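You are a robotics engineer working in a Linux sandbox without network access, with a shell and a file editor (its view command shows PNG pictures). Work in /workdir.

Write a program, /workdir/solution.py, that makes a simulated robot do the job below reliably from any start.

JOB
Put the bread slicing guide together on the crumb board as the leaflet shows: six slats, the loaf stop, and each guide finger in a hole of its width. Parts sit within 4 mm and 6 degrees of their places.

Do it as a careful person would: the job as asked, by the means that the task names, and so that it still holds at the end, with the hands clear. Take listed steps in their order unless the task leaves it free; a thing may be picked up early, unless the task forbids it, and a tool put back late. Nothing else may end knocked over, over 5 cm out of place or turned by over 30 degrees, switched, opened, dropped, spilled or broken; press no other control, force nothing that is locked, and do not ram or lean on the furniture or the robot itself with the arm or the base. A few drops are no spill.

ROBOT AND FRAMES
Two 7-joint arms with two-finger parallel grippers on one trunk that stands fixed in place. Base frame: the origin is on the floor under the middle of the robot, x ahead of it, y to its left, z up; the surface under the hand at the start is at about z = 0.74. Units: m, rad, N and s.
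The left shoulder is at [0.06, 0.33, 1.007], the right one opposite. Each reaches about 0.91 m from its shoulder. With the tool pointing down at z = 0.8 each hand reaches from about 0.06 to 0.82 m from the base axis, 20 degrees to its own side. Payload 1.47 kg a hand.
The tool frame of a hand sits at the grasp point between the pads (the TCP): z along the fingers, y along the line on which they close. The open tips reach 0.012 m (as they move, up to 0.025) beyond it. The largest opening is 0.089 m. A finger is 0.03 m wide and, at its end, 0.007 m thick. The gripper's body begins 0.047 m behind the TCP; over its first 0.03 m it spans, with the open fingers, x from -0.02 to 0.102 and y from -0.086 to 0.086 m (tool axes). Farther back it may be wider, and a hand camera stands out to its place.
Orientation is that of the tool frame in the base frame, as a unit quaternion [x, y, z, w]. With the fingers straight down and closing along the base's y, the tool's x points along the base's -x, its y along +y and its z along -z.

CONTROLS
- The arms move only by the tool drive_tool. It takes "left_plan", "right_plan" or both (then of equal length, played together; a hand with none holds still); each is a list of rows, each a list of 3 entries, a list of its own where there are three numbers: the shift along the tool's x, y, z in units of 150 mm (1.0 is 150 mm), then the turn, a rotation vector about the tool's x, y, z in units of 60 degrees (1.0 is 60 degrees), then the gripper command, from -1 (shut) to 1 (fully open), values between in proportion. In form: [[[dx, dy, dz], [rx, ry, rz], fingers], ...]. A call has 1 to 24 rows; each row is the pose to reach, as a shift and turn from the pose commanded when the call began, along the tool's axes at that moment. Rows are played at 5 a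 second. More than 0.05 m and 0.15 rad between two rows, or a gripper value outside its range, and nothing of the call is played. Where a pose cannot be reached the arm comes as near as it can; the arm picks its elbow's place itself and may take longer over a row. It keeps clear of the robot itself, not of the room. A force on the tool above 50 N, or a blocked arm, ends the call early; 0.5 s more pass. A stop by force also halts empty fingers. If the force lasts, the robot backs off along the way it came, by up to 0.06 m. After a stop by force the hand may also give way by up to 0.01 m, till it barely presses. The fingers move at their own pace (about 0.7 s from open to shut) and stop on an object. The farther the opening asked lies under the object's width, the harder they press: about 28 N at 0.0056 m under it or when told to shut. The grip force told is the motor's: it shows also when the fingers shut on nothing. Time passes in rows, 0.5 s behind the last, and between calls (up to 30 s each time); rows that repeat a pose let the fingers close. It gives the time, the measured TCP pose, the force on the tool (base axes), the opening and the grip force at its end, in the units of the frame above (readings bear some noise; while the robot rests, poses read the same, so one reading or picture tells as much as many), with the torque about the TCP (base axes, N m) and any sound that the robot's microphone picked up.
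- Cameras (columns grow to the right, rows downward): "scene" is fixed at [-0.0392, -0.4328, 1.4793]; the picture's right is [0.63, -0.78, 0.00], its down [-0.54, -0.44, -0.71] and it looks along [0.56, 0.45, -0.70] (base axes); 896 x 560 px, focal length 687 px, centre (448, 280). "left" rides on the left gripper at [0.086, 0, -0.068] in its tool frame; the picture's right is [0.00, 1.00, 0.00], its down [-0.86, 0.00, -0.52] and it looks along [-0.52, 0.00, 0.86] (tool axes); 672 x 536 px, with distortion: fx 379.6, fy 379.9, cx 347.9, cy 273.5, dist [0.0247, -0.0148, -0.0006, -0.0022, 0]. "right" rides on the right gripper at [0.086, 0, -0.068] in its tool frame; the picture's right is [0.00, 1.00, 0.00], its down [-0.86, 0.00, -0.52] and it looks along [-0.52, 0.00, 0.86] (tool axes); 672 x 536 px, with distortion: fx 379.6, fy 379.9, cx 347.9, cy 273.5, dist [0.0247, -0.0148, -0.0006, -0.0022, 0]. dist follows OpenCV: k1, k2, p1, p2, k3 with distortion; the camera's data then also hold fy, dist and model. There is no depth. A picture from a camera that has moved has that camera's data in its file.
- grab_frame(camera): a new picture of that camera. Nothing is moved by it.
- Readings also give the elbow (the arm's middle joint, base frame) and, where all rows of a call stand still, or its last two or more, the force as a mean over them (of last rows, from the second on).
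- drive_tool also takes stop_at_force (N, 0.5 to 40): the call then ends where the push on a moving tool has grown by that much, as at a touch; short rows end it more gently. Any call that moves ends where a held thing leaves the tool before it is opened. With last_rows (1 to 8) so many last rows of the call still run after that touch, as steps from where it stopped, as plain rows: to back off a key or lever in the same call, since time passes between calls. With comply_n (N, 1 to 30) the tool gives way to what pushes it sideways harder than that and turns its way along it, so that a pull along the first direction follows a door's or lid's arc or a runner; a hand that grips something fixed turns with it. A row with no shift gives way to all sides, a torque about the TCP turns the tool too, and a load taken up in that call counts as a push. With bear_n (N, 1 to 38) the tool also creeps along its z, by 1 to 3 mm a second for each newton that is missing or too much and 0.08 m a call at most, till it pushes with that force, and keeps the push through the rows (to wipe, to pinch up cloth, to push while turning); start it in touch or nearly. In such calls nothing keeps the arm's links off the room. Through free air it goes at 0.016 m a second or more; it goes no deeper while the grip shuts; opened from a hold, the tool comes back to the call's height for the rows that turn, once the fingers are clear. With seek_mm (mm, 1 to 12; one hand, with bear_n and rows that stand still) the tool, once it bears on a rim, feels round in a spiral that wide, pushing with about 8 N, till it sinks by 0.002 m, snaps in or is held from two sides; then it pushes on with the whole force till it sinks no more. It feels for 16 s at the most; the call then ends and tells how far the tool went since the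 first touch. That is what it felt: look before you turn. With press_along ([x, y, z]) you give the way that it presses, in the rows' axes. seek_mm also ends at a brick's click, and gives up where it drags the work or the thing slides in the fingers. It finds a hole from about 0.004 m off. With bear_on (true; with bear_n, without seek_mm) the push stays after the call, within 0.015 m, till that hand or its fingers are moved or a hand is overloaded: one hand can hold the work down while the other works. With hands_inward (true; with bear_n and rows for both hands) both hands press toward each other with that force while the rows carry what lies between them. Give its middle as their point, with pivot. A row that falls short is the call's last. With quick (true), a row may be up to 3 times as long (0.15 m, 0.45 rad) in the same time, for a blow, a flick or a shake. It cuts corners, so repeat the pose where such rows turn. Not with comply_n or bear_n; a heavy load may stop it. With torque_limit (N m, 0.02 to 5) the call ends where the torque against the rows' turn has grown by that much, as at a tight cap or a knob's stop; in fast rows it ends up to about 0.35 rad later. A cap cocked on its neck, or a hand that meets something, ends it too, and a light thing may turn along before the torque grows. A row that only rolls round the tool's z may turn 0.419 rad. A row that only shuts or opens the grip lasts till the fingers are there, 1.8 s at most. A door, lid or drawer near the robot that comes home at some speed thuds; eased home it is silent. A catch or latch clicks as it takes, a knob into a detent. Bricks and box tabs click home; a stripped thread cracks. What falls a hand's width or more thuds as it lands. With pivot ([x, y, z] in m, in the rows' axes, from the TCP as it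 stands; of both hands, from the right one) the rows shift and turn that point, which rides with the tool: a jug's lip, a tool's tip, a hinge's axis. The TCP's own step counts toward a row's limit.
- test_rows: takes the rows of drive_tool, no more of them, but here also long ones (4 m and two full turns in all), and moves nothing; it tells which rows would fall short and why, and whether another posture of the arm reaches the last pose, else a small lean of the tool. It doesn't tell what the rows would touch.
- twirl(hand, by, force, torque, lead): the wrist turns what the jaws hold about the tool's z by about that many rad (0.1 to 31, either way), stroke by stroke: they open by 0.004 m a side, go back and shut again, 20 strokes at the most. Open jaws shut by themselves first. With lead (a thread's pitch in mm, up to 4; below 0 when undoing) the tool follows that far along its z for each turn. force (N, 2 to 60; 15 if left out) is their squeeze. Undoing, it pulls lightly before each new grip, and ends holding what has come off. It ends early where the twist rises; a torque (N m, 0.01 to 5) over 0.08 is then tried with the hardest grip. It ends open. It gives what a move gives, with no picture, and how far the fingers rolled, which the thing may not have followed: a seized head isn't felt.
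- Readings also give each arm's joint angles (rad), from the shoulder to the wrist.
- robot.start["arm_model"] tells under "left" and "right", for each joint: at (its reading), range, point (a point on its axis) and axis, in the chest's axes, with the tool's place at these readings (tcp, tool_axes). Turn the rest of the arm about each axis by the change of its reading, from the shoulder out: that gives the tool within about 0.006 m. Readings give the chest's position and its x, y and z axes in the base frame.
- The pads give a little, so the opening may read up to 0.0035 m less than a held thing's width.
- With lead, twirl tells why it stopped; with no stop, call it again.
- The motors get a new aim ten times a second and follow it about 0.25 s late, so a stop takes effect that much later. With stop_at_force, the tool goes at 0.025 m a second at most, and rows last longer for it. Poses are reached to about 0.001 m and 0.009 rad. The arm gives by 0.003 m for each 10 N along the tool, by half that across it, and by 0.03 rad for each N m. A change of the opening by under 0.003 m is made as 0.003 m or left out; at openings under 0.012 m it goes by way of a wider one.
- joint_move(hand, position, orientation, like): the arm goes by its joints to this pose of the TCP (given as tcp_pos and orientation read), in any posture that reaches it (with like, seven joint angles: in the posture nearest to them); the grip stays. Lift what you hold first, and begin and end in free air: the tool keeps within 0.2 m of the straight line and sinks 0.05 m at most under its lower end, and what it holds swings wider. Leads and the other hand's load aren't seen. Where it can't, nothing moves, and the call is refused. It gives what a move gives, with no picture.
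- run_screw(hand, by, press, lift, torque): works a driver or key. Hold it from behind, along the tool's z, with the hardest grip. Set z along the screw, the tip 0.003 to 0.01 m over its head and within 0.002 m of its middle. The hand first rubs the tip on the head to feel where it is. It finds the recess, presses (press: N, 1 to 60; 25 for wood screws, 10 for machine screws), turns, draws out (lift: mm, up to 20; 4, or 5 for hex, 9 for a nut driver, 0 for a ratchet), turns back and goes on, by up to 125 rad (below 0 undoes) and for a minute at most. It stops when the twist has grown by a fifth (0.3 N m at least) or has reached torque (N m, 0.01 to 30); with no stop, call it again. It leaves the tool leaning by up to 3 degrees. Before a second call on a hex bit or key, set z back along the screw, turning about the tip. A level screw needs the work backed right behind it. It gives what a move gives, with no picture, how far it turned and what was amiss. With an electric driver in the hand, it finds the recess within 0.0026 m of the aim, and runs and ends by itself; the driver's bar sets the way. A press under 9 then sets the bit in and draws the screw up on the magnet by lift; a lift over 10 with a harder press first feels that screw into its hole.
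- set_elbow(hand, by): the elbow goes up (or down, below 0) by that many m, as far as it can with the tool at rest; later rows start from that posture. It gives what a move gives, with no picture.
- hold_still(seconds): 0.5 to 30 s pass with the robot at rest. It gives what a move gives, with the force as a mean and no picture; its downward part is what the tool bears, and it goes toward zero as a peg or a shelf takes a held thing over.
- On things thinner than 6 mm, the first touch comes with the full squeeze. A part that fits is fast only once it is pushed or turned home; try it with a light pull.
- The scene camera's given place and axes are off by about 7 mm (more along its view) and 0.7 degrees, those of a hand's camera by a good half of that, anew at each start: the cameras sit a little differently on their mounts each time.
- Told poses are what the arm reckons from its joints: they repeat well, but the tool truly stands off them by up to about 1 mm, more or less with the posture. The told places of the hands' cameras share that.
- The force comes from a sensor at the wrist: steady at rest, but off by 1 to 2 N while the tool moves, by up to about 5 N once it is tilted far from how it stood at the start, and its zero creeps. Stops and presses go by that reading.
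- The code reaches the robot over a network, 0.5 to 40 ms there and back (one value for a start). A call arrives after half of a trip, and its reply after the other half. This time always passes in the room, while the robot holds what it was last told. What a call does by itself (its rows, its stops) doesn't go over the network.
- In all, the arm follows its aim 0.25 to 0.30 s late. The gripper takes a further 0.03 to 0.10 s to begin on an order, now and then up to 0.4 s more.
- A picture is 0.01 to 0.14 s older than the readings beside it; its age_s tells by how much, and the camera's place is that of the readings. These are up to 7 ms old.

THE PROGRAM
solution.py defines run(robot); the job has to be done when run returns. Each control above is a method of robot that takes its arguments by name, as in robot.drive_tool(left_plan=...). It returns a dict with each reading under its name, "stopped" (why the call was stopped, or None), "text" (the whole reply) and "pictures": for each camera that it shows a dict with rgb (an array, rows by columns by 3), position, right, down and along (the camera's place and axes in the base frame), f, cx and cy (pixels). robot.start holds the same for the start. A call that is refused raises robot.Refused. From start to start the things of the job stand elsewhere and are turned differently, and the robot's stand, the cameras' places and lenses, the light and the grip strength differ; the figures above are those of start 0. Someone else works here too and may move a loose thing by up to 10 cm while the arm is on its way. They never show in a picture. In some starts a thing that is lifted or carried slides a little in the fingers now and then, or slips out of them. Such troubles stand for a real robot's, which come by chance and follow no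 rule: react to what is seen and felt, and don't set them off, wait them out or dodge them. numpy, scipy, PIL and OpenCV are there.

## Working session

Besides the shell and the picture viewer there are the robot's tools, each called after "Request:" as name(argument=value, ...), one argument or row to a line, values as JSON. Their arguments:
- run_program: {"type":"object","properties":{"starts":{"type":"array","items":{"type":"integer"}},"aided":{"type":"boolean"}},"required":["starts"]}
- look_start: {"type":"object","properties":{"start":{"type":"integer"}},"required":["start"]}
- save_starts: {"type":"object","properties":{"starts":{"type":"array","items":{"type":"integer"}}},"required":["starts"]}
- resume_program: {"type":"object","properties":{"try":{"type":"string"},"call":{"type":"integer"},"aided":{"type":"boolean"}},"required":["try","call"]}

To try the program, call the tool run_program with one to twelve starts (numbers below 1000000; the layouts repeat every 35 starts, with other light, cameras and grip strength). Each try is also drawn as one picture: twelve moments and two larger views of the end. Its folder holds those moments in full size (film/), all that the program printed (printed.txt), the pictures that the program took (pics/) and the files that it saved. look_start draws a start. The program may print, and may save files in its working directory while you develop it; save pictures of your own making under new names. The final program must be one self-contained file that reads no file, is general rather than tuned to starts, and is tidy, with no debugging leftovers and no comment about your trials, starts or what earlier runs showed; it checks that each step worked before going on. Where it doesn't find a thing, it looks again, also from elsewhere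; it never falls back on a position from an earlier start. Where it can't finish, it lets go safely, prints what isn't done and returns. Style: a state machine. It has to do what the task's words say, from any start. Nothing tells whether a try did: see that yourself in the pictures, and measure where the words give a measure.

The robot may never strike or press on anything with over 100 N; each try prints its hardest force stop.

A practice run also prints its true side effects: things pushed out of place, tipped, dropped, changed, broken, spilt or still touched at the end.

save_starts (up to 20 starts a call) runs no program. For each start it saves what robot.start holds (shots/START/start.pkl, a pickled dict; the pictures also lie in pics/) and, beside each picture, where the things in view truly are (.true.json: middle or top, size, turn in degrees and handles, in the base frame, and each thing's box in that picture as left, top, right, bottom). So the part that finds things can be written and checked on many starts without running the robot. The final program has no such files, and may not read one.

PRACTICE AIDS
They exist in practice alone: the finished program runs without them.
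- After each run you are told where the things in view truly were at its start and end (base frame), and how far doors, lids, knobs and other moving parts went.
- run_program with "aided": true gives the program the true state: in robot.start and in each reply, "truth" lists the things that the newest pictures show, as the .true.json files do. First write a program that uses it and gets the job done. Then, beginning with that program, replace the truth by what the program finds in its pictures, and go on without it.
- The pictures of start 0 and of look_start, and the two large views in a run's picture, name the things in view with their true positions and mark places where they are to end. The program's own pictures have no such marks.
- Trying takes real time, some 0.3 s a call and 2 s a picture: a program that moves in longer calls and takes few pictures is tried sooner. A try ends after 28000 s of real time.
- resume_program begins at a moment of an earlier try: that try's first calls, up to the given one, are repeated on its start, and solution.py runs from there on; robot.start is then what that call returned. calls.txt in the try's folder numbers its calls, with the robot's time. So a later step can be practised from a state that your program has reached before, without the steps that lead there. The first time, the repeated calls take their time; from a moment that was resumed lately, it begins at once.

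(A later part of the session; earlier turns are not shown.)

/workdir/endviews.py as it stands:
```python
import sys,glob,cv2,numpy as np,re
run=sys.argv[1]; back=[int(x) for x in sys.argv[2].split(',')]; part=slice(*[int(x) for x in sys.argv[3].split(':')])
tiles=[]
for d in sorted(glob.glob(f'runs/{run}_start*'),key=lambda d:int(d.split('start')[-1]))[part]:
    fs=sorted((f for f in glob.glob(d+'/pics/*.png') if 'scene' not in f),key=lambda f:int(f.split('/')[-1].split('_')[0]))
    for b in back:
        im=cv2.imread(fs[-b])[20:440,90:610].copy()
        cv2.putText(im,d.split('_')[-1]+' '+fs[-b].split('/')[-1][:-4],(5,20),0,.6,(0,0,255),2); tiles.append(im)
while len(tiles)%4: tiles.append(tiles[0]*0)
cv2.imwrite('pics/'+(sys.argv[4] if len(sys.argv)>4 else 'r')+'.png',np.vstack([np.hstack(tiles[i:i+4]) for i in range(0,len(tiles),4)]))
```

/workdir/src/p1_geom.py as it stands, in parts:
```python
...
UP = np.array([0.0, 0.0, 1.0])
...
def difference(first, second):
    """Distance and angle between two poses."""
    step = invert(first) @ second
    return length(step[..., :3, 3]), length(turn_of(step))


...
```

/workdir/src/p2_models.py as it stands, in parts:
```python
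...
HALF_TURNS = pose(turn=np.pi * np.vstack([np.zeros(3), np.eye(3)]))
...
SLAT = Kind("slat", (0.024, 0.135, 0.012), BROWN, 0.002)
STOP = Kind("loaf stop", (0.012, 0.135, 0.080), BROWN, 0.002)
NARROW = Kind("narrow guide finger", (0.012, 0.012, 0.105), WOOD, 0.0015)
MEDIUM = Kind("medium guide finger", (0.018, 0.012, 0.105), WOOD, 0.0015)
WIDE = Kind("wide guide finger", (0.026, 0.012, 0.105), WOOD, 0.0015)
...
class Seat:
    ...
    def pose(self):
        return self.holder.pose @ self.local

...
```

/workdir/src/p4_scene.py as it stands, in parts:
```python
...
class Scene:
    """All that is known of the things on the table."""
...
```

Request:
run_program(
  starts=[246,221,229,237,239,240,243,231,216,219,215,224],
  aided=false,
)

```text
start 246: the program ran to its end; ended at 1505 s after 1081 calls; force stops 0; side effects: none; picture: runs/028_start246/film.png
truly, at the start (base frame, m): crumb board middle [0.645, 0.172, 0.756], turned -86.0 degrees; board slat middle [0.477, 0.178, 0.746], turned 38.0 degrees; board slat middle [0.568, -0.106, 0.746], turned -4.0 degrees; board slat middle [0.458, 0.4, 0.746], turned 170.0 degrees; board slat middle [0.478, 0.025, 0.746], turned 146.0 degrees; board slat middle [0.543, 0.404, 0.746], turned 9.0 degrees; board slat middle [0.554, -0.219, 0.746], turned -91.0 degrees; loaf stop middle [0.803, 0.081, 0.78], turned 11.0 degrees; narrow guide finger middle [0.755, -0.132, 0.798], turned -95.0 degrees; narrow guide finger middle [0.704, -0.067, 0.798], turned -95.0 degrees; medium guide finger middle [0.76, -0.072, 0.798], turned -95.0 degrees; medium guide finger middle [0.75, -0.191, 0.798], turned -95.0 degrees; wide guide finger middle [0.694, -0.187, 0.798], turned -95.0 degrees;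 wide guide finger middle [0.699, -0.127, 0.798], turned -95.0 degrees; narrow guide finger middle [0.633, 0.42, 0.798], turned -78.0 degrees; narrow guide finger middle [0.688, 0.432, 0.798], turned -78.0 degrees
truly, at the end (base frame, m): crumb board middle [0.645, 0.172, 0.756], turned -86.0 degrees; board slat middle [0.642, 0.221, 0.766], turned 94.0 degrees; board slat middle [0.638, 0.26, 0.766], turned 94.0 degrees; board slat middle [0.644, 0.182, 0.766], turned -86.0 degrees; board slat middle [0.65, 0.104, 0.766], turned 94.0 degrees; board slat middle [0.647, 0.143, 0.766], turned 94.0 degrees; board slat middle [0.653, 0.066, 0.766], turned -86.0 degrees; loaf stop middle [0.636, 0.291, 0.79], turned 94.0 degrees; narrow guide finger middle [0.557, 0.267, 0.803], turned -86.0 degrees; narrow guide finger middle [0.559, 0.252, 0.802], turned -86.0 degrees; medium guide finger middle [0.56, 0.233, 0.802], turned -86.0 degrees; medium guide finger middle [0.561, 0.211, 0.802], turned -86.0 degrees; wide guide finger middle [0.566, 0.154, 0.802], turned -86.0 degrees; wide guide finger middle [0.564, 0.185, 0.802], turned -86.0 degrees; narrow guide finger middle [0.718, 0.279, 0.802], turned 94.0 degrees; narrow guide finger middle [0.719, 0.263, 0.802], turned 94.0 degrees
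approach: the slat is not where it was
carry: the loaf stop cannot be brought into its seat
The slicing guide is put together.

start 221: the program ran to its end; ended at 1376 s after 1013 calls; force stops 0; side effects: none; picture: runs/028_start221/film.png
truly, at the start (base frame, m): crumb board middle [0.645, -0.054, 0.756], turned -91.0 degrees; board slat middle [0.487, 0.266, 0.746], turned -23.0 degrees; board slat middle [0.441, -0.25, 0.746], turned 179.0 degrees; board slat middle [0.477, 0.035, 0.746], turned 179.0 degrees; board slat middle [0.536, -0.303, 0.746], turned 170.0 degrees; board slat middle [0.789, 0.177, 0.746], turned -14.0 degrees; board slat middle [0.64, -0.372, 0.746], turned 178.0 degrees; loaf stop middle [0.787, -0.034, 0.78], turned 16.0 degrees; narrow guide finger middle [0.782, -0.36, 0.798], turned -103.0 degrees; narrow guide finger middle [0.741, -0.288, 0.798], turned -103.0 degrees; medium guide finger middle [0.796, -0.301, 0.798], turned -103.0 degrees; medium guide finger middle [0.768, -0.418, 0.798], turned -103.0 degrees; wide guide finger middle [0.714, -0.405, 0.798], turned -103.0 degrees; wide guide finger middle [0.727, -0.347, 0.798], turned -103.0 degrees; narrow guide finger middle [0.648, 0.157, 0.798], turned -64.0 degrees; narrow guide finger middle [0.698, 0.182, 0.798], turned -64.0 degrees
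truly, at the end (base frame, m): crumb board middle [0.645, -0.054, 0.756], turned -91.0 degrees; board slat middle [0.646, 0.034, 0.766], turned -90.0 degrees; board slat middle [0.645, -0.044, 0.766], turned 89.0 degrees; board slat middle [0.644, -0.122, 0.766], turned 89.0 degrees; board slat middle [0.646, -0.005, 0.766], turned 89.0 degrees; board slat middle [0.644, -0.161, 0.766], turned -91.0 degrees; board slat middle [0.645, -0.083, 0.766], turned -90.0 degrees; loaf stop middle [0.646, 0.065, 0.79], turned 89.0 degrees; narrow guide finger middle [0.725, 0.03, 0.802], turned -91.0 degrees; narrow guide finger middle [0.566, 0.048, 0.802], turned 89.0 degrees; medium guide finger middle [0.725, -0.011, 0.802], turned -90.0 degrees; medium guide finger middle [0.565, 0.013, 0.802], turned -91.0 degrees; wide guide finger middle [0.725, -0.066, 0.802], turned -91.0 degrees; wide guide finger middle [0.725, -0.037, 0.802], turned -91.0 degrees; narrow guide finger middle [0.726, 0.046, 0.802], turned -91.0 degrees; narrow guide finger middle [0.566, 0.032, 0.802], turned 89.0 degrees
The slicing guide is put together.

start 229: the program ran to its end; ended at 1633 s after 1219 calls; force stops 0; side effects: none; picture: runs/028_start229/film.png
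truly, at the start (base frame, m): crumb board middle [0.616, 0.003, 0.756], turned -92.0 degrees; board slat middle [0.485, 0.135, 0.746], turned -174.0 degrees; board slat middle [0.461, -0.162, 0.746], turned -169.0 degrees; board slat middle [0.501, 0.325, 0.746], turned -162.0 degrees; board slat middle [0.524, -0.286, 0.746], turned 2.0 degrees; board slat middle [0.592, 0.322, 0.746], turned -162.0 degrees; board slat middle [0.57, -0.311, 0.746], turned 1.0 degrees; loaf stop middle [0.795, -0.036, 0.78], turned 13.0 degrees; narrow guide finger middle [0.72, -0.324, 0.798], turned -86.0 degrees; narrow guide finger middle [0.66, -0.268, 0.798], turned -86.0 degrees; medium guide finger middle [0.716, -0.265, 0.798], turned -86.0 degrees; medium guide finger middle [0.724, -0.384, 0.798], turned -86.0 degrees; wide guide finger middle [0.668, -0.388, 0.798], turned -86.0 degrees; wide guide finger middle [0.664, -0.328, 0.798], turned -86.0 degrees; narrow guide finger middle [0.748, 0.197, 0.798], turned -78.0 degrees; narrow guide finger middle [0.802, 0.209, 0.798], turned -78.0 degrees
truly, at the end (base frame, m): crumb board middle [0.616, 0.003, 0.756], turned -92.0 degrees; board slat middle [0.613, -0.104, 0.766], turned -92.0 degrees; board slat middle [0.618, 0.052, 0.766], turned 88.0 degrees; board slat middle [0.618, 0.092, 0.766], turned -92.0 degrees; board slat middle [0.614, -0.065, 0.766], turned 89.0 degrees; board slat middle [0.615, -0.026, 0.766], turned 88.0 degrees; board slat middle [0.617, 0.013, 0.766], turned -92.0 degrees; loaf stop middle [0.619, 0.122, 0.79], turned -92.0 degrees; narrow guide finger middle [0.539, 0.106, 0.803], turned 88.0 degrees; narrow guide finger middle [0.539, 0.09, 0.802], turned -92.0 degrees; medium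 guide finger middle [0.538, 0.049, 0.802], turned 88.0 degrees; medium guide finger middle [0.538, 0.071, 0.802], turned -92.0 degrees; wide guide finger middle [0.536, 0.024, 0.802], turned -92.0 degrees; wide guide finger middle [0.536, -0.007, 0.802], turned -92.0 degrees; narrow guide finger middle [0.698, 0.086, 0.802], turned -92.0 degrees; narrow guide finger middle [0.699, 0.102, 0.802], turned -92.0 degrees
carry: the left hand did not get there: stopped in row 3 (left hand): the held thing left the tool; the commanded pose is now the measured one
carry: the loaf stop cannot be brought into its seat
carry: the wide guide finger cannot be made out in the hand
The slicing guide is put together.

start 237: the program ran to its end; ended at 1733 s after 1300 calls; force stops 0; side effects: none; picture: runs/028_start237/film.png
truly, at the start (base frame, m): crumb board middle [0.595, 0.053, 0.756], turned -122.0 degrees; board slat middle [0.472, 0.42, 0.746], turned 171.0 degrees; board slat middle [0.499, -0.343, 0.746], turned -172.0 degrees; board slat middle [0.544, 0.353, 0.746], turned 2.0 degrees; board slat middle [0.555, -0.198, 0.746], turned 3.0 degrees; board slat middle [0.596, 0.318, 0.746], turned -1.0 degrees; board slat middle [0.636, -0.268, 0.746], turned 10.0 degrees; loaf stop middle [0.778, -0.024, 0.78], turned -2.0 degrees; narrow guide finger middle [0.786, -0.223, 0.798], turned -89.0 degrees; narrow guide finger middle [0.729, -0.164, 0.798], turned -89.0 degrees; medium guide finger middle [0.785, -0.163, 0.798], turned -89.0 degrees; medium guide finger middle [0.788, -0.283, 0.798], turned -89.0 degrees; wide guide finger middle [0.732, -0.284, 0.798], turned -89.0 degrees; wide guide finger middle [0.73, -0.224, 0.798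], turned -89.0 degrees; narrow guide finger middle [0.655, 0.276, 0.798], turned -94.0 degrees; narrow guide finger middle [0.711, 0.272, 0.798], turned -94.0 degrees
truly, at the end (base frame, m): crumb board middle [0.595, 0.053, 0.756], turned -122.0 degrees; board slat middle [0.642, 0.127, 0.766], turned 58.0 degrees; board slat middle [0.559, -0.005, 0.766], turned 58.0 degrees; board slat middle [0.621, 0.094, 0.766], turned 58.0 degrees; board slat middle [0.58, 0.028, 0.766], turned 58.0 degrees; board slat middle [0.6, 0.061, 0.766], turned 58.0 degrees; board slat middle [0.539, -0.038, 0.766], turned 58.0 degrees; loaf stop middle [0.658, 0.154, 0.79], turned 58.0 degrees; narrow guide finger middle [0.581, 0.181, 0.803], turned -122.0 degrees; narrow guide finger middle [0.572, 0.167, 0.802], turned -122.0 degrees; medium guide finger middle [0.562, 0.152, 0.802], turned -122.0 degrees; medium guide finger middle [0.55, 0.133, 0.802], turned 58.0 degrees; wide guide finger middle [0.537, 0.11, 0.802], turned 58.0 degrees; wide guide finger middle [0.521, 0.085, 0.802], turned -122.0 degrees; narrow guide finger middle [0.717, 0.096, 0.802], turned -122.0 degrees; narrow guide finger middle [0.708, 0.083, 0.802], turned 58.0 degrees
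carry: the wide guide finger cannot be brought into its seat
align: the left hand did not get there: stopped in row 2 (left hand): the force on the tool changed by as much as was asked; the commanded pose now lies on the row's line, as far along as the tool got
align: the left hand did not get there: stopped in row 2 (left hand): the force on the tool changed by as much as was asked; the commanded pose now lies on the row's line, as far along as the tool got
carry: the left hand did not get there: stopped in row 2 (left hand): the force on the tool changed by as much as was asked; the commanded pose now lies on the row's line, as far along as the tool got
The slicing guide is put together.

start 239: the program ran to its end; ended at 1576 s after 1187 calls; force stops 0; side effects: none; picture: runs/028_start239/film.png
truly, at the start (base frame, m): crumb board middle [0.583, -0.012, 0.756], turned 6.0 degrees; board slat middle [0.634, 0.282, 0.746], turned -13.0 degrees; board slat middle [0.484, -0.247, 0.746], turned -7.0 degrees; board slat middle [0.559, 0.301, 0.746], turned 0.0 degrees; board slat middle [0.616, -0.214, 0.746], turned -177.0 degrees; board slat middle [0.471, 0.253, 0.746], turned -10.0 degrees; board slat middle [0.852, -0.304, 0.746], turned -72.0 degrees; loaf stop middle [0.801, -0.028, 0.78], turned 16.0 degrees; narrow guide finger middle [0.74, -0.263, 0.798], turned -89.0 degrees; narrow guide finger middle [0.683, -0.205, 0.798], turned -89.0 degrees; medium guide finger middle [0.739, -0.203, 0.798], turned -89.0 degrees; medium guide finger middle [0.742, -0.323, 0.798], turned -89.0 degrees; wide guide finger middle [0.686, -0.324, 0.798], turned -89.0 degrees; wide guide finger middle [0.684, -0.264, 0.798], turned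 -89.0 degrees; narrow guide finger middle [0.717, 0.163, 0.798], turned -104.0 degrees; narrow guide finger middle [0.771, 0.149, 0.798], turned -104.0 degrees
truly, at the end (base frame, m): crumb board middle [0.583, -0.012, 0.756], turned 6.0 degrees; board slat middle [0.613, -0.009, 0.766], turned 6.0 degrees; board slat middle [0.651, -0.004, 0.766], turned 6.0 degrees; board slat middle [0.574, -0.013, 0.766], turned -174.0 degrees; board slat middle [0.496, -0.022, 0.766], turned -174.0 degrees; board slat middle [0.535, -0.018, 0.766], turned 6.0 degrees; board slat middle [0.69, 0.0, 0.766], turned 6.0 degrees; loaf stop middle [0.465, -0.025, 0.79], turned 6.0 degrees; narrow guide finger middle [0.508, -0.101, 0.802], turned -174.0 degrees; narrow guide finger middle [0.49, 0.058, 0.802], turned -174.0 degrees; medium guide finger middle [0.548, -0.097, 0.802], turned -173.0 degrees; medium guide finger middle [0.509, 0.06, 0.802], turned 6.0 degrees; wide guide finger middle [0.557, 0.065, 0.802], turned -174.0 degrees; wide guide finger middle [0.587, 0.069, 0.802], turned -173.0 degrees; narrow guide finger middle [0.474, 0.056, 0.802], turned 6.0 degrees; narrow guide finger middle [0.492, -0.103, 0.802], turned 6.0 degrees
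carry: the loaf stop cannot be brought into its seat
The slicing guide is put together.

start 240: the program ran to its end; ended at 1272 s after 968 calls; force stops 0; side effects: none; picture: runs/028_start240/film.png
truly, at the start (base frame, m): crumb board middle [0.542, 0.108, 0.756], turned -20.0 degrees; board slat middle [0.417, 0.341, 0.746], turned 13.0 degrees; board slat middle [0.446, -0.177, 0.746], turned -171.0 degrees; board slat middle [0.527, 0.334, 0.746], turned 172.0 degrees; board slat middle [0.509, -0.182, 0.746], turned 3.0 degrees; board slat middle [0.476, 0.5, 0.746], turned -99.0 degrees; board slat middle [0.61, -0.205, 0.746], turned -7.0 degrees; loaf stop middle [0.741, 0.16, 0.78], turned -12.0 degrees; narrow guide finger middle [0.744, -0.134, 0.798], turned -76.0 degrees; narrow guide finger middle [0.675, -0.09, 0.798], turned -76.0 degrees; medium guide finger middle [0.729, -0.076, 0.798], turned -76.0 degrees; medium guide finger middle [0.759, -0.192, 0.798], turned -76.0 degrees; wide guide finger middle [0.704, -0.206, 0.798], turned -76.0 degrees; wide guide finger middle [0.69, -0.148, 0.798], turned -76.0 degrees; narrow guide finger middle [0.654, 0.357, 0.798], turned -60.0 degrees; narrow guide finger middle [0.703, 0.385, 0.798], turned -60.0 degrees
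truly, at the end (base frame, m): crumb board middle [0.542, 0.108, 0.756], turned -20.0 degrees; board slat middle [0.606, 0.085, 0.766], turned 160.0 degrees; board slat middle [0.46, 0.139, 0.766], turned 160.0 degrees; board slat middle [0.643, 0.071, 0.766], turned -20.0 degrees; board slat middle [0.533, 0.112, 0.766], turned -20.0 degrees; board slat middle [0.496, 0.125, 0.766], turned -20.0 degrees; board slat middle [0.57, 0.098, 0.766], turned -20.0 degrees; loaf stop middle [0.43, 0.15, 0.79], turned -20.0 degrees; narrow guide finger middle [0.419, 0.068, 0.803], turned -20.0 degrees; narrow guide finger middle [0.434, 0.062, 0.802], turned -20.0 degrees; medium guide finger middle [0.473, 0.048, 0.802], turned 160.0 degrees; medium guide finger middle [0.453, 0.056, 0.802], turned 160.0 degrees; wide guide finger middle [0.498, 0.039, 0.802], turned 160.0 degrees; wide guide finger middle [0.526, 0.029, 0.802], turned 160.0 degrees; narrow guide finger middle [0.475, 0.218, 0.802], turned -20.0 degrees; narrow guide finger middle [0.49, 0.212, 0.802], turned 160.0 degrees
The slicing guide is put together.

start 243: the program ran to its end; ended at 1591 s after 1161 calls; force stops 0; side effects: none; picture: runs/028_start243/film.png
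truly, at the start (base frame, m): crumb board middle [0.583, 0.054, 0.756], turned 37.0 degrees; board slat middle [0.495, 0.342, 0.746], turned 7.0 degrees; board slat middle [0.489, -0.216, 0.746], turned 4.0 degrees; board slat middle [0.562, 0.336, 0.746], turned -178.0 degrees; board slat middle [0.545, -0.215, 0.746], turned 4.0 degrees; board slat middle [0.637, 0.31, 0.746], turned 1.0 degrees; board slat middle [0.788, -0.277, 0.746], turned -96.0 degrees; loaf stop middle [0.787, 0.162, 0.78], turned 11.0 degrees; narrow guide finger middle [0.657, -0.224, 0.798], turned -92.0 degrees; narrow guide finger middle [0.602, -0.162, 0.798], turned -92.0 degrees; medium guide finger middle [0.658, -0.164, 0.798], turned -92.0 degrees; medium guide finger middle [0.655, -0.284, 0.798], turned -92.0 degrees; wide guide finger middle [0.599, -0.282, 0.798], turned -92.0 degrees; wide guide finger middle [0.601, -0.222, 0.798], turned -92.0 degrees; narrow guide finger middle [0.725, 0.295, 0.798], turned -83.0 degrees; narrow guide finger middle [0.78, 0.302, 0.798], turned -83.0 degrees
truly, at the end (base frame, m): crumb board middle [0.583, 0.054, 0.756], turned 37.0 degrees; board slat middle [0.668, 0.119, 0.766], turned 37.0 degrees; board slat middle [0.543, 0.026, 0.766], turned 36.0 degrees; board slat middle [0.637, 0.095, 0.766], turned -144.0 degrees; board slat middle [0.512, 0.002, 0.766], turned 36.0 degrees; board slat middle [0.606, 0.072, 0.766], turned -143.0 degrees; board slat middle [0.575, 0.049, 0.766], turned 37.0 degrees; loaf stop middle [0.487, -0.017, 0.79], turned 37.0 degrees; narrow guide finger middle [0.466, 0.068, 0.802], turned -143.0 degrees; narrow guide finger middle [0.453, 0.058, 0.802], turned 37.0 degrees; medium guide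 finger middle [0.595, -0.036, 0.802], turned 37.0 degrees; medium guide finger middle [0.499, 0.093, 0.802], turned 37.0 degrees; wide guide finger middle [0.545, 0.126, 0.802], turned -143.0 degrees; wide guide finger middle [0.52, 0.108, 0.802], turned -143.0 degrees; narrow guide finger middle [0.562, -0.06, 0.802], turned -143.0 degrees; narrow guide finger middle [0.549, -0.07, 0.802], turned -143.0 degrees
carry: the left hand did not get there: stopped in row 5 (left hand): the held thing left the tool; the commanded pose is now the measured one
carry: the loaf stop cannot be brought into its seat
The slicing guide is put together.

start 231: the program ran to its end; ended at 1336 s after 964 calls; force stops 0; side effects: none; picture: runs/028_start231/film.png
truly, at the start (base frame, m): crumb board middle [0.598, 0.014, 0.756], turned -93.0 degrees; board slat middle [0.58, 0.31, 0.746], turned 165.0 degrees; board slat middle [0.417, -0.145, 0.746], turned -147.0 degrees; board slat middle [0.414, 0.3, 0.746], turned 5.0 degrees; board slat middle [0.541, -0.223, 0.746], turned -145.0 degrees; board slat middle [0.432, 0.1, 0.746], turned -27.0 degrees; board slat middle [0.62, -0.427, 0.746], turned -131.0 degrees; loaf stop middle [0.752, -0.051, 0.78], turned -18.0 degrees; narrow guide finger middle [0.701, -0.244, 0.798], turned -98.0 degrees; narrow guide finger middle [0.653, -0.177, 0.798], turned -98.0 degrees; medium guide finger middle [0.709, -0.184, 0.798], turned -98.0 degrees; medium guide finger middle [0.693, -0.303, 0.798], turned -98.0 degrees; wide guide finger middle [0.637, -0.296, 0.798], turned -98.0 degrees; wide guide finger middle [0.645, -0.236, 0.798], turned -98.0 degrees; narrow guide finger middle [0.705, 0.215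, 0.798], turned -87.0 degrees; narrow guide finger middle [0.761, 0.218, 0.798], turned -87.0 degrees
truly, at the end (base frame, m): crumb board middle [0.598, 0.014, 0.756], turned -93.0 degrees; board slat middle [0.602, 0.102, 0.766], turned 87.0 degrees; board slat middle [0.598, 0.024, 0.766], turned 87.0 degrees; board slat middle [0.596, -0.015, 0.766], turned 87.0 degrees; board slat middle [0.593, -0.092, 0.766], turned -93.0 degrees; board slat middle [0.595, -0.054, 0.766], turned -93.0 degrees; board slat middle [0.6, 0.063, 0.766], turned 87.0 degrees; loaf stop middle [0.604, 0.133, 0.79], turned -93.0 degrees; narrow guide finger middle [0.522, 0.103, 0.802], turned 87.0 degrees; narrow guide finger middle [0.523, 0.119, 0.802], turned 87.0 degrees; medium guide finger middle [0.521, 0.084, 0.802], turned 87.0 degrees; medium guide finger middle [0.52, 0.062, 0.802], turned 87.0 degrees; wide guide finger middle [0.677, -0.002, 0.802], turned -93.0 degrees; wide guide finger middle [0.518, 0.036, 0.802], turned 87.0 degrees; narrow guide finger middle [0.682, 0.095, 0.802], turned -93.0 degrees; narrow guide finger middle [0.683, 0.111, 0.802], turned 87.0 degrees
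The slicing guide is put together.

start 216: the program ran to its end; ended at 1543 s after 1099 calls; force stops 0; side effects: none; picture: runs/028_start216/film.png
truly, at the start (base frame, m): crumb board middle [0.58, -0.073, 0.756], turned 20.0 degrees; board slat middle [0.465, 0.232, 0.746], turned -172.0 degrees; board slat middle [0.548, -0.31, 0.746], turned -64.0 degrees; board slat middle [0.562, 0.318, 0.746], turned -43.0 degrees; board slat middle [0.548, -0.464, 0.746], turned -80.0 degrees; board slat middle [0.889, 0.277, 0.746], turned 8.0 degrees; board slat middle [0.85, -0.383, 0.746], turned 11.0 degrees; loaf stop middle [0.772, -0.041, 0.78], turned -5.0 degrees; narrow guide finger middle [0.754, -0.323, 0.798], turned -94.0 degrees; narrow guide finger middle [0.703, -0.259, 0.798], turned -94.0 degrees; medium guide finger middle [0.759, -0.263, 0.798], turned -94.0 degrees; medium guide finger middle [0.75, -0.383, 0.798], turned -94.0 degrees; wide guide finger middle [0.694, -0.379, 0.798], turned -94.0 degrees; wide guide finger middle [0.698, -0.319, 0.798], turned -94.0 degrees; narrow guide finger middle [0.676, 0.212, 0.798], turned -86.0 degrees; narrow guide finger middle [0.732, 0.216, 0.798], turned -86.0 degrees
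truly, at the end (base frame, m): crumb board middle [0.58, -0.073, 0.756], turned 20.0 degrees; board slat middle [0.571, -0.077, 0.766], turned -160.0 degrees; board slat middle [0.534, -0.09, 0.766], turned -160.0 degrees; board slat middle [0.607, -0.063, 0.766], turned 20.0 degrees; board slat middle [0.497, -0.103, 0.766], turned 20.0 degrees; board slat middle [0.681, -0.037, 0.766], turned 20.0 degrees; board slat middle [0.644, -0.05, 0.766], turned 20.0 degrees; loaf stop middle [0.468, -0.114, 0.79], turned 20.0 degrees; narrow guide finger middle [0.512, -0.183, 0.802], turned -160.0 degrees; narrow guide finger middle [0.527, -0.178, 0.802], turned 20.0 degrees; medium guide finger middle [0.545, -0.171, 0.802], turned -160.0 degrees; medium guide finger middle [0.566, -0.164, 0.802], turned 20.0 degrees; wide guide finger middle [0.619, -0.144, 0.802], turned 20.0 degrees; wide guide finger middle [0.59, -0.155, 0.802], turned -160.0 degrees; narrow guide finger middle [0.472, -0.027, 0.802], turned -160.0 degrees; narrow guide finger middle [0.458, -0.033, 0.802], turned 20.0 degrees
approach: the slat is not where it was
grip: the jaws did not close on the slat
grip: the jaws did not close on the slat
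The slicing guide is put together.

start 219: the program ran to its end; ended at 1228 s after 896 calls; force stops 0; side effects: none; picture: runs/028_start219/film.png
truly, at the start (base frame, m): crumb board middle [0.56, 0.066, 0.756], turned -88.0 degrees; board slat middle [0.433, 0.334, 0.746], turned -55.0 degrees; board slat middle [0.384, -0.092, 0.746], turned -46.0 degrees; board slat middle [0.393, 0.08, 0.746], turned -15.0 degrees; board slat middle [0.494, -0.248, 0.746], turned -25.0 degrees; board slat middle [0.591, 0.513, 0.746], turned -139.0 degrees; board slat middle [0.789, -0.272, 0.746], turned -20.0 degrees; loaf stop middle [0.685, 0.053, 0.78], turned 3.0 degrees; narrow guide finger middle [0.653, -0.272, 0.798], turned -94.0 degrees; narrow guide finger middle [0.602, -0.208, 0.798], turned -94.0 degrees; medium guide finger middle [0.658, -0.213, 0.798], turned -94.0 degrees; medium guide finger middle [0.648, -0.332, 0.798], turned -94.0 degrees; wide guide finger middle [0.592, -0.328, 0.798], turned -94.0 degrees; wide guide finger middle [0.597, -0.268, 0.798], turned -94.0 degrees; narrow guide finger middle [0.551, 0.264, 0.798], turned -89.0 degrees; narrow guide finger middle [0.607, 0.265, 0.798], turned -89.0 degrees
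truly, at the end (base frame, m): crumb board middle [0.56, 0.066, 0.756], turned -88.0 degrees; board slat middle [0.56, 0.076, 0.766], turned -88.0 degrees; board slat middle [0.561, 0.037, 0.766], turned 93.0 degrees; board slat middle [0.557, 0.153, 0.766], turned 92.0 degrees; board slat middle [0.563, -0.002, 0.766], turned -87.0 degrees; board slat middle [0.558, 0.115, 0.766], turned -88.0 degrees; board slat middle [0.565, -0.041, 0.766], turned 93.0 degrees; loaf stop middle [0.555, 0.185, 0.79], turned 92.0 degrees; narrow guide finger middle [0.477, 0.147, 0.802], turned 92.0 degrees; narrow guide finger middle [0.476, 0.163, 0.802], turned -88.0 degrees; medium guide finger middle [0.479, 0.106, 0.802], turned -88.0 degrees; medium guide finger middle [0.478, 0.128, 0.802], turned -88.0 degrees; wide guide finger middle [0.481, 0.05, 0.802], turned -88.0 degrees; wide guide finger middle [0.479, 0.081, 0.802], turned 93.0 degrees; narrow guide finger middle [0.636, 0.17, 0.802], turned -87.0 degrees; narrow guide finger middle [0.636, 0.154, 0.802], turned 92.0 degrees
The slicing guide is put together.

start 215: the program ran to its end; ended at 1222 s after 896 calls; force stops 0; side effects: none; picture: runs/028_start215/film.png
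truly, at the start (base frame, m): crumb board middle [0.574, -0.02, 0.756], turned -91.0 degrees; board slat middle [0.845, 0.356, 0.746], turned -22.0 degrees; board slat middle [0.405, -0.281, 0.746], turned -177.0 degrees; board slat middle [0.484, 0.194, 0.746], turned -136.0 degrees; board slat middle [0.526, -0.285, 0.746], turned -4.0 degrees; board slat middle [0.583, 0.363, 0.746], turned -15.0 degrees; board slat middle [0.725, -0.343, 0.746], turned 169.0 degrees; loaf stop middle [0.695, -0.058, 0.78], turned -2.0 degrees; narrow guide finger middle [0.638, -0.273, 0.798], turned -93.0 degrees; narrow guide finger middle [0.585, -0.21, 0.798], turned -93.0 degrees; medium guide finger middle [0.641, -0.213, 0.798], turned -93.0 degrees; medium guide finger middle [0.634, -0.333, 0.798], turned -93.0 degrees; wide guide finger middle [0.578, -0.33, 0.798], turned -93.0 degrees; wide guide finger middle [0.582, -0.27, 0.798], turned -93.0 degrees; narrow guide finger middle [0.671, 0.167, 0.798], turned -84.0 degrees; narrow guide finger middle [0.726, 0.174, 0.798], turned -84.0 degrees
truly, at the end (base frame, m): crumb board middle [0.574, -0.02, 0.756], turned -91.0 degrees; board slat middle [0.572, -0.127, 0.766], turned -91.0 degrees; board slat middle [0.575, 0.029, 0.766], turned 89.0 degrees; board slat middle [0.575, -0.01, 0.766], turned -91.0 degrees; board slat middle [0.574, -0.049, 0.766], turned -91.0 degrees; board slat middle [0.573, -0.088, 0.766], turned 89.0 degrees; board slat middle [0.576, 0.068, 0.766], turned -91.0 degrees; loaf stop middle [0.576, 0.099, 0.79], turned 89.0 degrees; narrow guide finger middle [0.496, 0.066, 0.802], turned 89.0 degrees; narrow guide finger middle [0.496, 0.082, 0.802], turned 89.0 degrees; medium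 guide finger middle [0.495, 0.047, 0.802], turned -91.0 degrees; medium guide finger middle [0.495, 0.026, 0.802], turned 89.0 degrees; wide guide finger middle [0.654, -0.003, 0.802], turned -91.0 degrees; wide guide finger middle [0.654, -0.033, 0.802], turned 89.0 degrees; narrow guide finger middle [0.655, 0.064, 0.802], turned -91.0 degrees; narrow guide finger middle [0.656, 0.079, 0.802], turned -91.0 degrees
The slicing guide is put together.

start 224: the program ran to its end; ended at 1211 s after 892 calls; force stops 0; side effects: none; picture: runs/028_start224/film.png
truly, at the start (base frame, m): crumb board middle [0.601, 0.077, 0.756], turned -93.0 degrees; board slat middle [0.44, 0.182, 0.746], turned -19.0 degrees; board slat middle [0.419, 0.02, 0.746], turned 23.0 degrees; board slat middle [0.471, 0.34, 0.746], turned 141.0 degrees; board slat middle [0.769, 0.014, 0.746], turned -178.0 degrees; board slat middle [0.6, 0.357, 0.746], turned -3.0 degrees; board slat middle [0.512, -0.156, 0.746], turned -10.0 degrees; loaf stop middle [0.727, 0.146, 0.78], turned -1.0 degrees; narrow guide finger middle [0.738, -0.2, 0.798], turned -114.0 degrees; narrow guide finger middle [0.711, -0.123, 0.798], turned -114.0 degrees; medium guide finger middle [0.762, -0.145, 0.798], turned -114.0 degrees; medium guide finger middle [0.714, -0.255, 0.798], turned -114.0 degrees; wide guide finger middle [0.663, -0.233, 0.798], turned -114.0 degrees; wide guide finger middle [0.687, -0.178, 0.798], turned -114.0 degrees; narrow guide finger middle [0.708, 0.313, 0.798], turned -94.0 degrees; narrow guide finger middle [0.764, 0.309, 0.798], turned -94.0 degrees
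truly, at the end (base frame, m): crumb board middle [0.601, 0.077, 0.756], turned -93.0 degrees; board slat middle [0.598, 0.009, 0.766], turned 87.0 degrees; board slat middle [0.6, 0.048, 0.766], turned -93.0 degrees; board slat middle [0.605, 0.165, 0.766], turned -93.0 degrees; board slat middle [0.595, -0.03, 0.766], turned 87.0 degrees; board slat middle [0.604, 0.126, 0.766], turned 87.0 degrees; board slat middle [0.602, 0.087, 0.766], turned -93.0 degrees; loaf stop middle [0.607, 0.196, 0.79], turned 87.0 degrees; narrow guide finger middle [0.526, 0.182, 0.802], turned -93.0 degrees; narrow guide finger middle [0.525, 0.166, 0.802], turned 87.0 degrees; medium guide finger middle [0.524, 0.147, 0.802], turned -93.0 degrees; medium guide finger middle [0.523, 0.125, 0.802], turned 87.0 degrees; wide guide finger middle [0.522, 0.099, 0.802], turned -93.0 degrees; wide guide finger middle [0.52, 0.069, 0.802], turned 87.0 degrees; narrow guide finger middle [0.685, 0.158, 0.802], turned -93.0 degrees; narrow guide finger middle [0.685, 0.174, 0.802], turned -93.0 degrees
The slicing guide is put together.
```

```bash
cd /workdir && cat > ends028.txt <<'EOF'
246 B .645 .172 .756 -86; s .642 .221 .766 94; s .638 .26 .766 94; s .644 .182 .766 -86; s .65 .104 .766 94; s .647 .143 .766 94; s .653 .066 .766 -86; l .636 .291 .79 94; n .557 .267 .803 -86; n .559 .252 .802 -86; m .56 .233 .802 -86; m .561 .211 .802 -86; w .566 .154 .802 -86; w .564 .185 .802 -86; n .718 .279 .802 94; n .719 .263 .802 94
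221 B .645 -.054 .756 -91; s .646 .034 .766 -90; s .645 -.044 .766 89; s .644 -.122 .766 89; s .646 -.005 .766 89; s .644 -.161 .766 -91; s .645 -.083 .766 -90; l .646 .065 .79 89; n .725 .03 .802 -91; n .566 .048 .802 89; m .725 -.011 .802 -90; m .565 .013 .802 -91; w .725 -.066 .802 -91; w .725 -.037 .802 -91; n .726 .046 .802 -91; n .566 .032 .802 89
229 B .616 .003 .756 -92; s .613 -.104 .766 -92; s .618 .052 .766 88; s .618 .092 .766 -92; s .614 -.065 .766 89; s .615 -.026 .766 88; s .617 .013 .766 -92; l .619 .122 .79 -92; n .539 .106 .803 88; n .539 .09 .802 -92; m .538 .049 .802 88; m .538 .071 .802 -92; w .536 .024 .802 -92; w .536 -.007 .802 -92; n .698 .086 .802 -92; n .699 .102 .802 -92
237 B .595 .053 .756 -122; s .642 .127 .766 58; s .559 -.005 .766 58; s .621 .094 .766 58; s .58 .028 .766 58; s .6 .061 .766 58; s .539 -.038 .766 58; l .658 .154 .79 58; n .581 .181 .803 -122; n .572 .167 .802 -122; m .562 .152 .802 -122; m .55 .133 .802 58; w .537 .11 .802 58; w .521 .085 .802 -122; n .717 .096 .802 -122; n .708 .083 .802 58
239 B .583 -.012 .756 6; s .613 -.009 .766 6; s .651 -.004 .766 6; s .574 -.013 .766 -174; s .496 -.022 .766 -174; s .535 -.018 .766 6; s .69 0 .766 6; l .465 -.025 .79 6; n .508 -.101 .802 -174; n .49 .058 .802 -174; m .548 -.097 .802 -173; m .509 .06 .802 6; w .557 .065 .802 -174; w .587 .069 .802 -173; n .474 .056 .802 6; n .492 -.103 .802 6
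240 B .542 .108 .756 -20; s .606 .085 .766 160; s .46 .139 .766 160; s .643 .071 .766 -20; s .533 .112 .766 -20; s .496 .125 .766 -20; s .57 .098 .766 -20; l .43 .15 .79 -20; n .419 .068 .803 -20; n .434 .062 .802 -20; m .473 .048 .802 160; m .453 .056 .802 160; w .498 .039 .802 160; w .526 .029 .802 160; n .475 .218 .802 -20; n .49 .212 .802 160
243 B .583 .054 .756 37; s .668 .119 .766 37; s .543 .026 .766 36; s .637 .095 .766 -144; s .512 .002 .766 36; s .606 .072 .766 -143; s .575 .049 .766 37; l .487 -.017 .79 37; n .466 .068 .802 -143; n .453 .058 .802 37; m .595 -.036 .802 37; m .499 .093 .802 37; w .545 .126 .802 -143; w .52 .108 .802 -143; n .562 -.06 .802 -143; n .549 -.07 .802 -143
231 B .598 .014 .756 -93; s .602 .102 .766 87; s .598 .024 .766 87; s .596 -.015 .766 87; s .593 -.092 .766 -93; s .595 -.054 .766 -93; s .6 .063 .766 87; l .604 .133 .79 -93; n .522 .103 .802 87; n .523 .119 .802 87; m .521 .084 .802 87; m .52 .062 .802 87; w .677 -.002 .802 -93; w .518 .036 .802 87; n .682 .095 .802 -93; n .683 .111 .802 87
216 B .58 -.073 .756 20; s .571 -.077 .766 -160; s .534 -.09 .766 -160; s .607 -.063 .766 20; s .497 -.103 .766 20; s .681 -.037 .766 20; s .644 -.05 .766 20; l .468 -.114 .79 20; n .512 -.183 .802 -160; n .527 -.178 .802 20; m .545 -.171 .802 -160; m .566 -.164 .802 20; w .619 -.144 .802 20; w .59 -.155 .802 -160; n .472 -.027 .802 -160; n .458 -.033 .802 20
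219 B .56 .066 .756 -88; s .56 .076 .766 -88; s .561 .037 .766 93; s .557 .153 .766 92; s .563 -.002 .766 -87; s .558 .115 .766 -88; s .565 -.041 .766 93; l .555 .185 .79 92; n .477 .147 .802 92; n .476 .163 .802 -88; m .479 .106 .802 -88; m .478 .128 .802 -88; w .481 .05 .802 -88; w .479 .081 .802 93; n .636 .17 .802 -87; n .636 .154 .802 92
215 B .574 -.02 .756 -91; s .572 -.127 .766 -91; s .575 .029 .766 89; s .575 -.01 .766 -91; s .574 -.049 .766 -91; s .573 -.088 .766 89; s .576 .068 .766 -91; l .576 .099 .79 89; n .496 .066 .802 89; n .496 .082 .802 89; m .495 .047 .802 -91; m .495 .026 .802 89; w .654 -.003 .802 -91; w .654 -.033 .802 89; n .655 .064 .802 -91; n .656 .079 .802 -91
224 B .601 .077 .756 -93; s .598 .009 .766 87; s .6 .048 .766 -93; s .605 .165 .766 -93; s .595 -.03 .766 87; s .604 .126 .766 87; s .602 .087 .766 -93; l .607 .196 .79 87; n .526 .182 .802 -93; n .525 .166 .802 87; m .524 .147 .802 -93; m .523 .125 .802 87; w .522 .099 .802 -93; w .52 .069 .802 87; n .685 .158 .802 -93; n .685 .174 .802 -93
EOF
cat > checkends.py <<'EOF'
from off import *
K=dict(s=SLAT,l=STOP,n=NARROW,m=MEDIUM,w=WIDE)
for line in open(sys.argv[1]):
    n,rest=line.split(' ',1); items=[x.split() for x in rest.split(';')]
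    P=lambda it:pose([float(v) for v in it[1:4]],UP*np.radians(float(it[4])))
    sc=Scene(); sc.board.pose=P(items[0]); d=[];a=[];used=set()
    for it in items[1:]:
        s=min((s for s in sc.seats if s.kind is K[it[0]]),key=lambda s:difference(s.pose,P(it))[0]); used.add(s)
        d.append(1e3*difference(s.pose,P(it))[0]); a.append(np.degrees(difference(s.pose,P(it)@HALF_TURNS)[1].min()))
    print(n,'distinct seats',len(used),'max off %.1f mm %.0f deg'%(max(d),max(a)))
EOF
python checkends.py ends028.txt; python endviews.py 028 1,4 0:6 e1; python endviews.py 028 1,4 6:12 e2
```

```text
246 distinct seats 15 max off 1.4 mm 0 deg
221 distinct seats 15 max off 1.6 mm 1 deg
229 distinct seats 15 max off 1.5 mm 1 deg
237 distinct seats 15 max off 0.9 mm 0 deg
239 distinct seats 15 max off 1.5 mm 1 deg
240 distinct seats 15 max off 1.3 mm 0 deg
243 distinct seats 15 max off 1.8 mm 1 deg
231 distinct seats 15 max off 1.2 mm 0 deg
216 distinct seats 15 max off 1.0 mm 0 deg
219 distinct seats 15 max off 1.4 mm 1 deg
215 distinct seats 15 max off 0.8 mm 0 deg
224 distinct seats 15 max off 1.3 mm 0 deg
```

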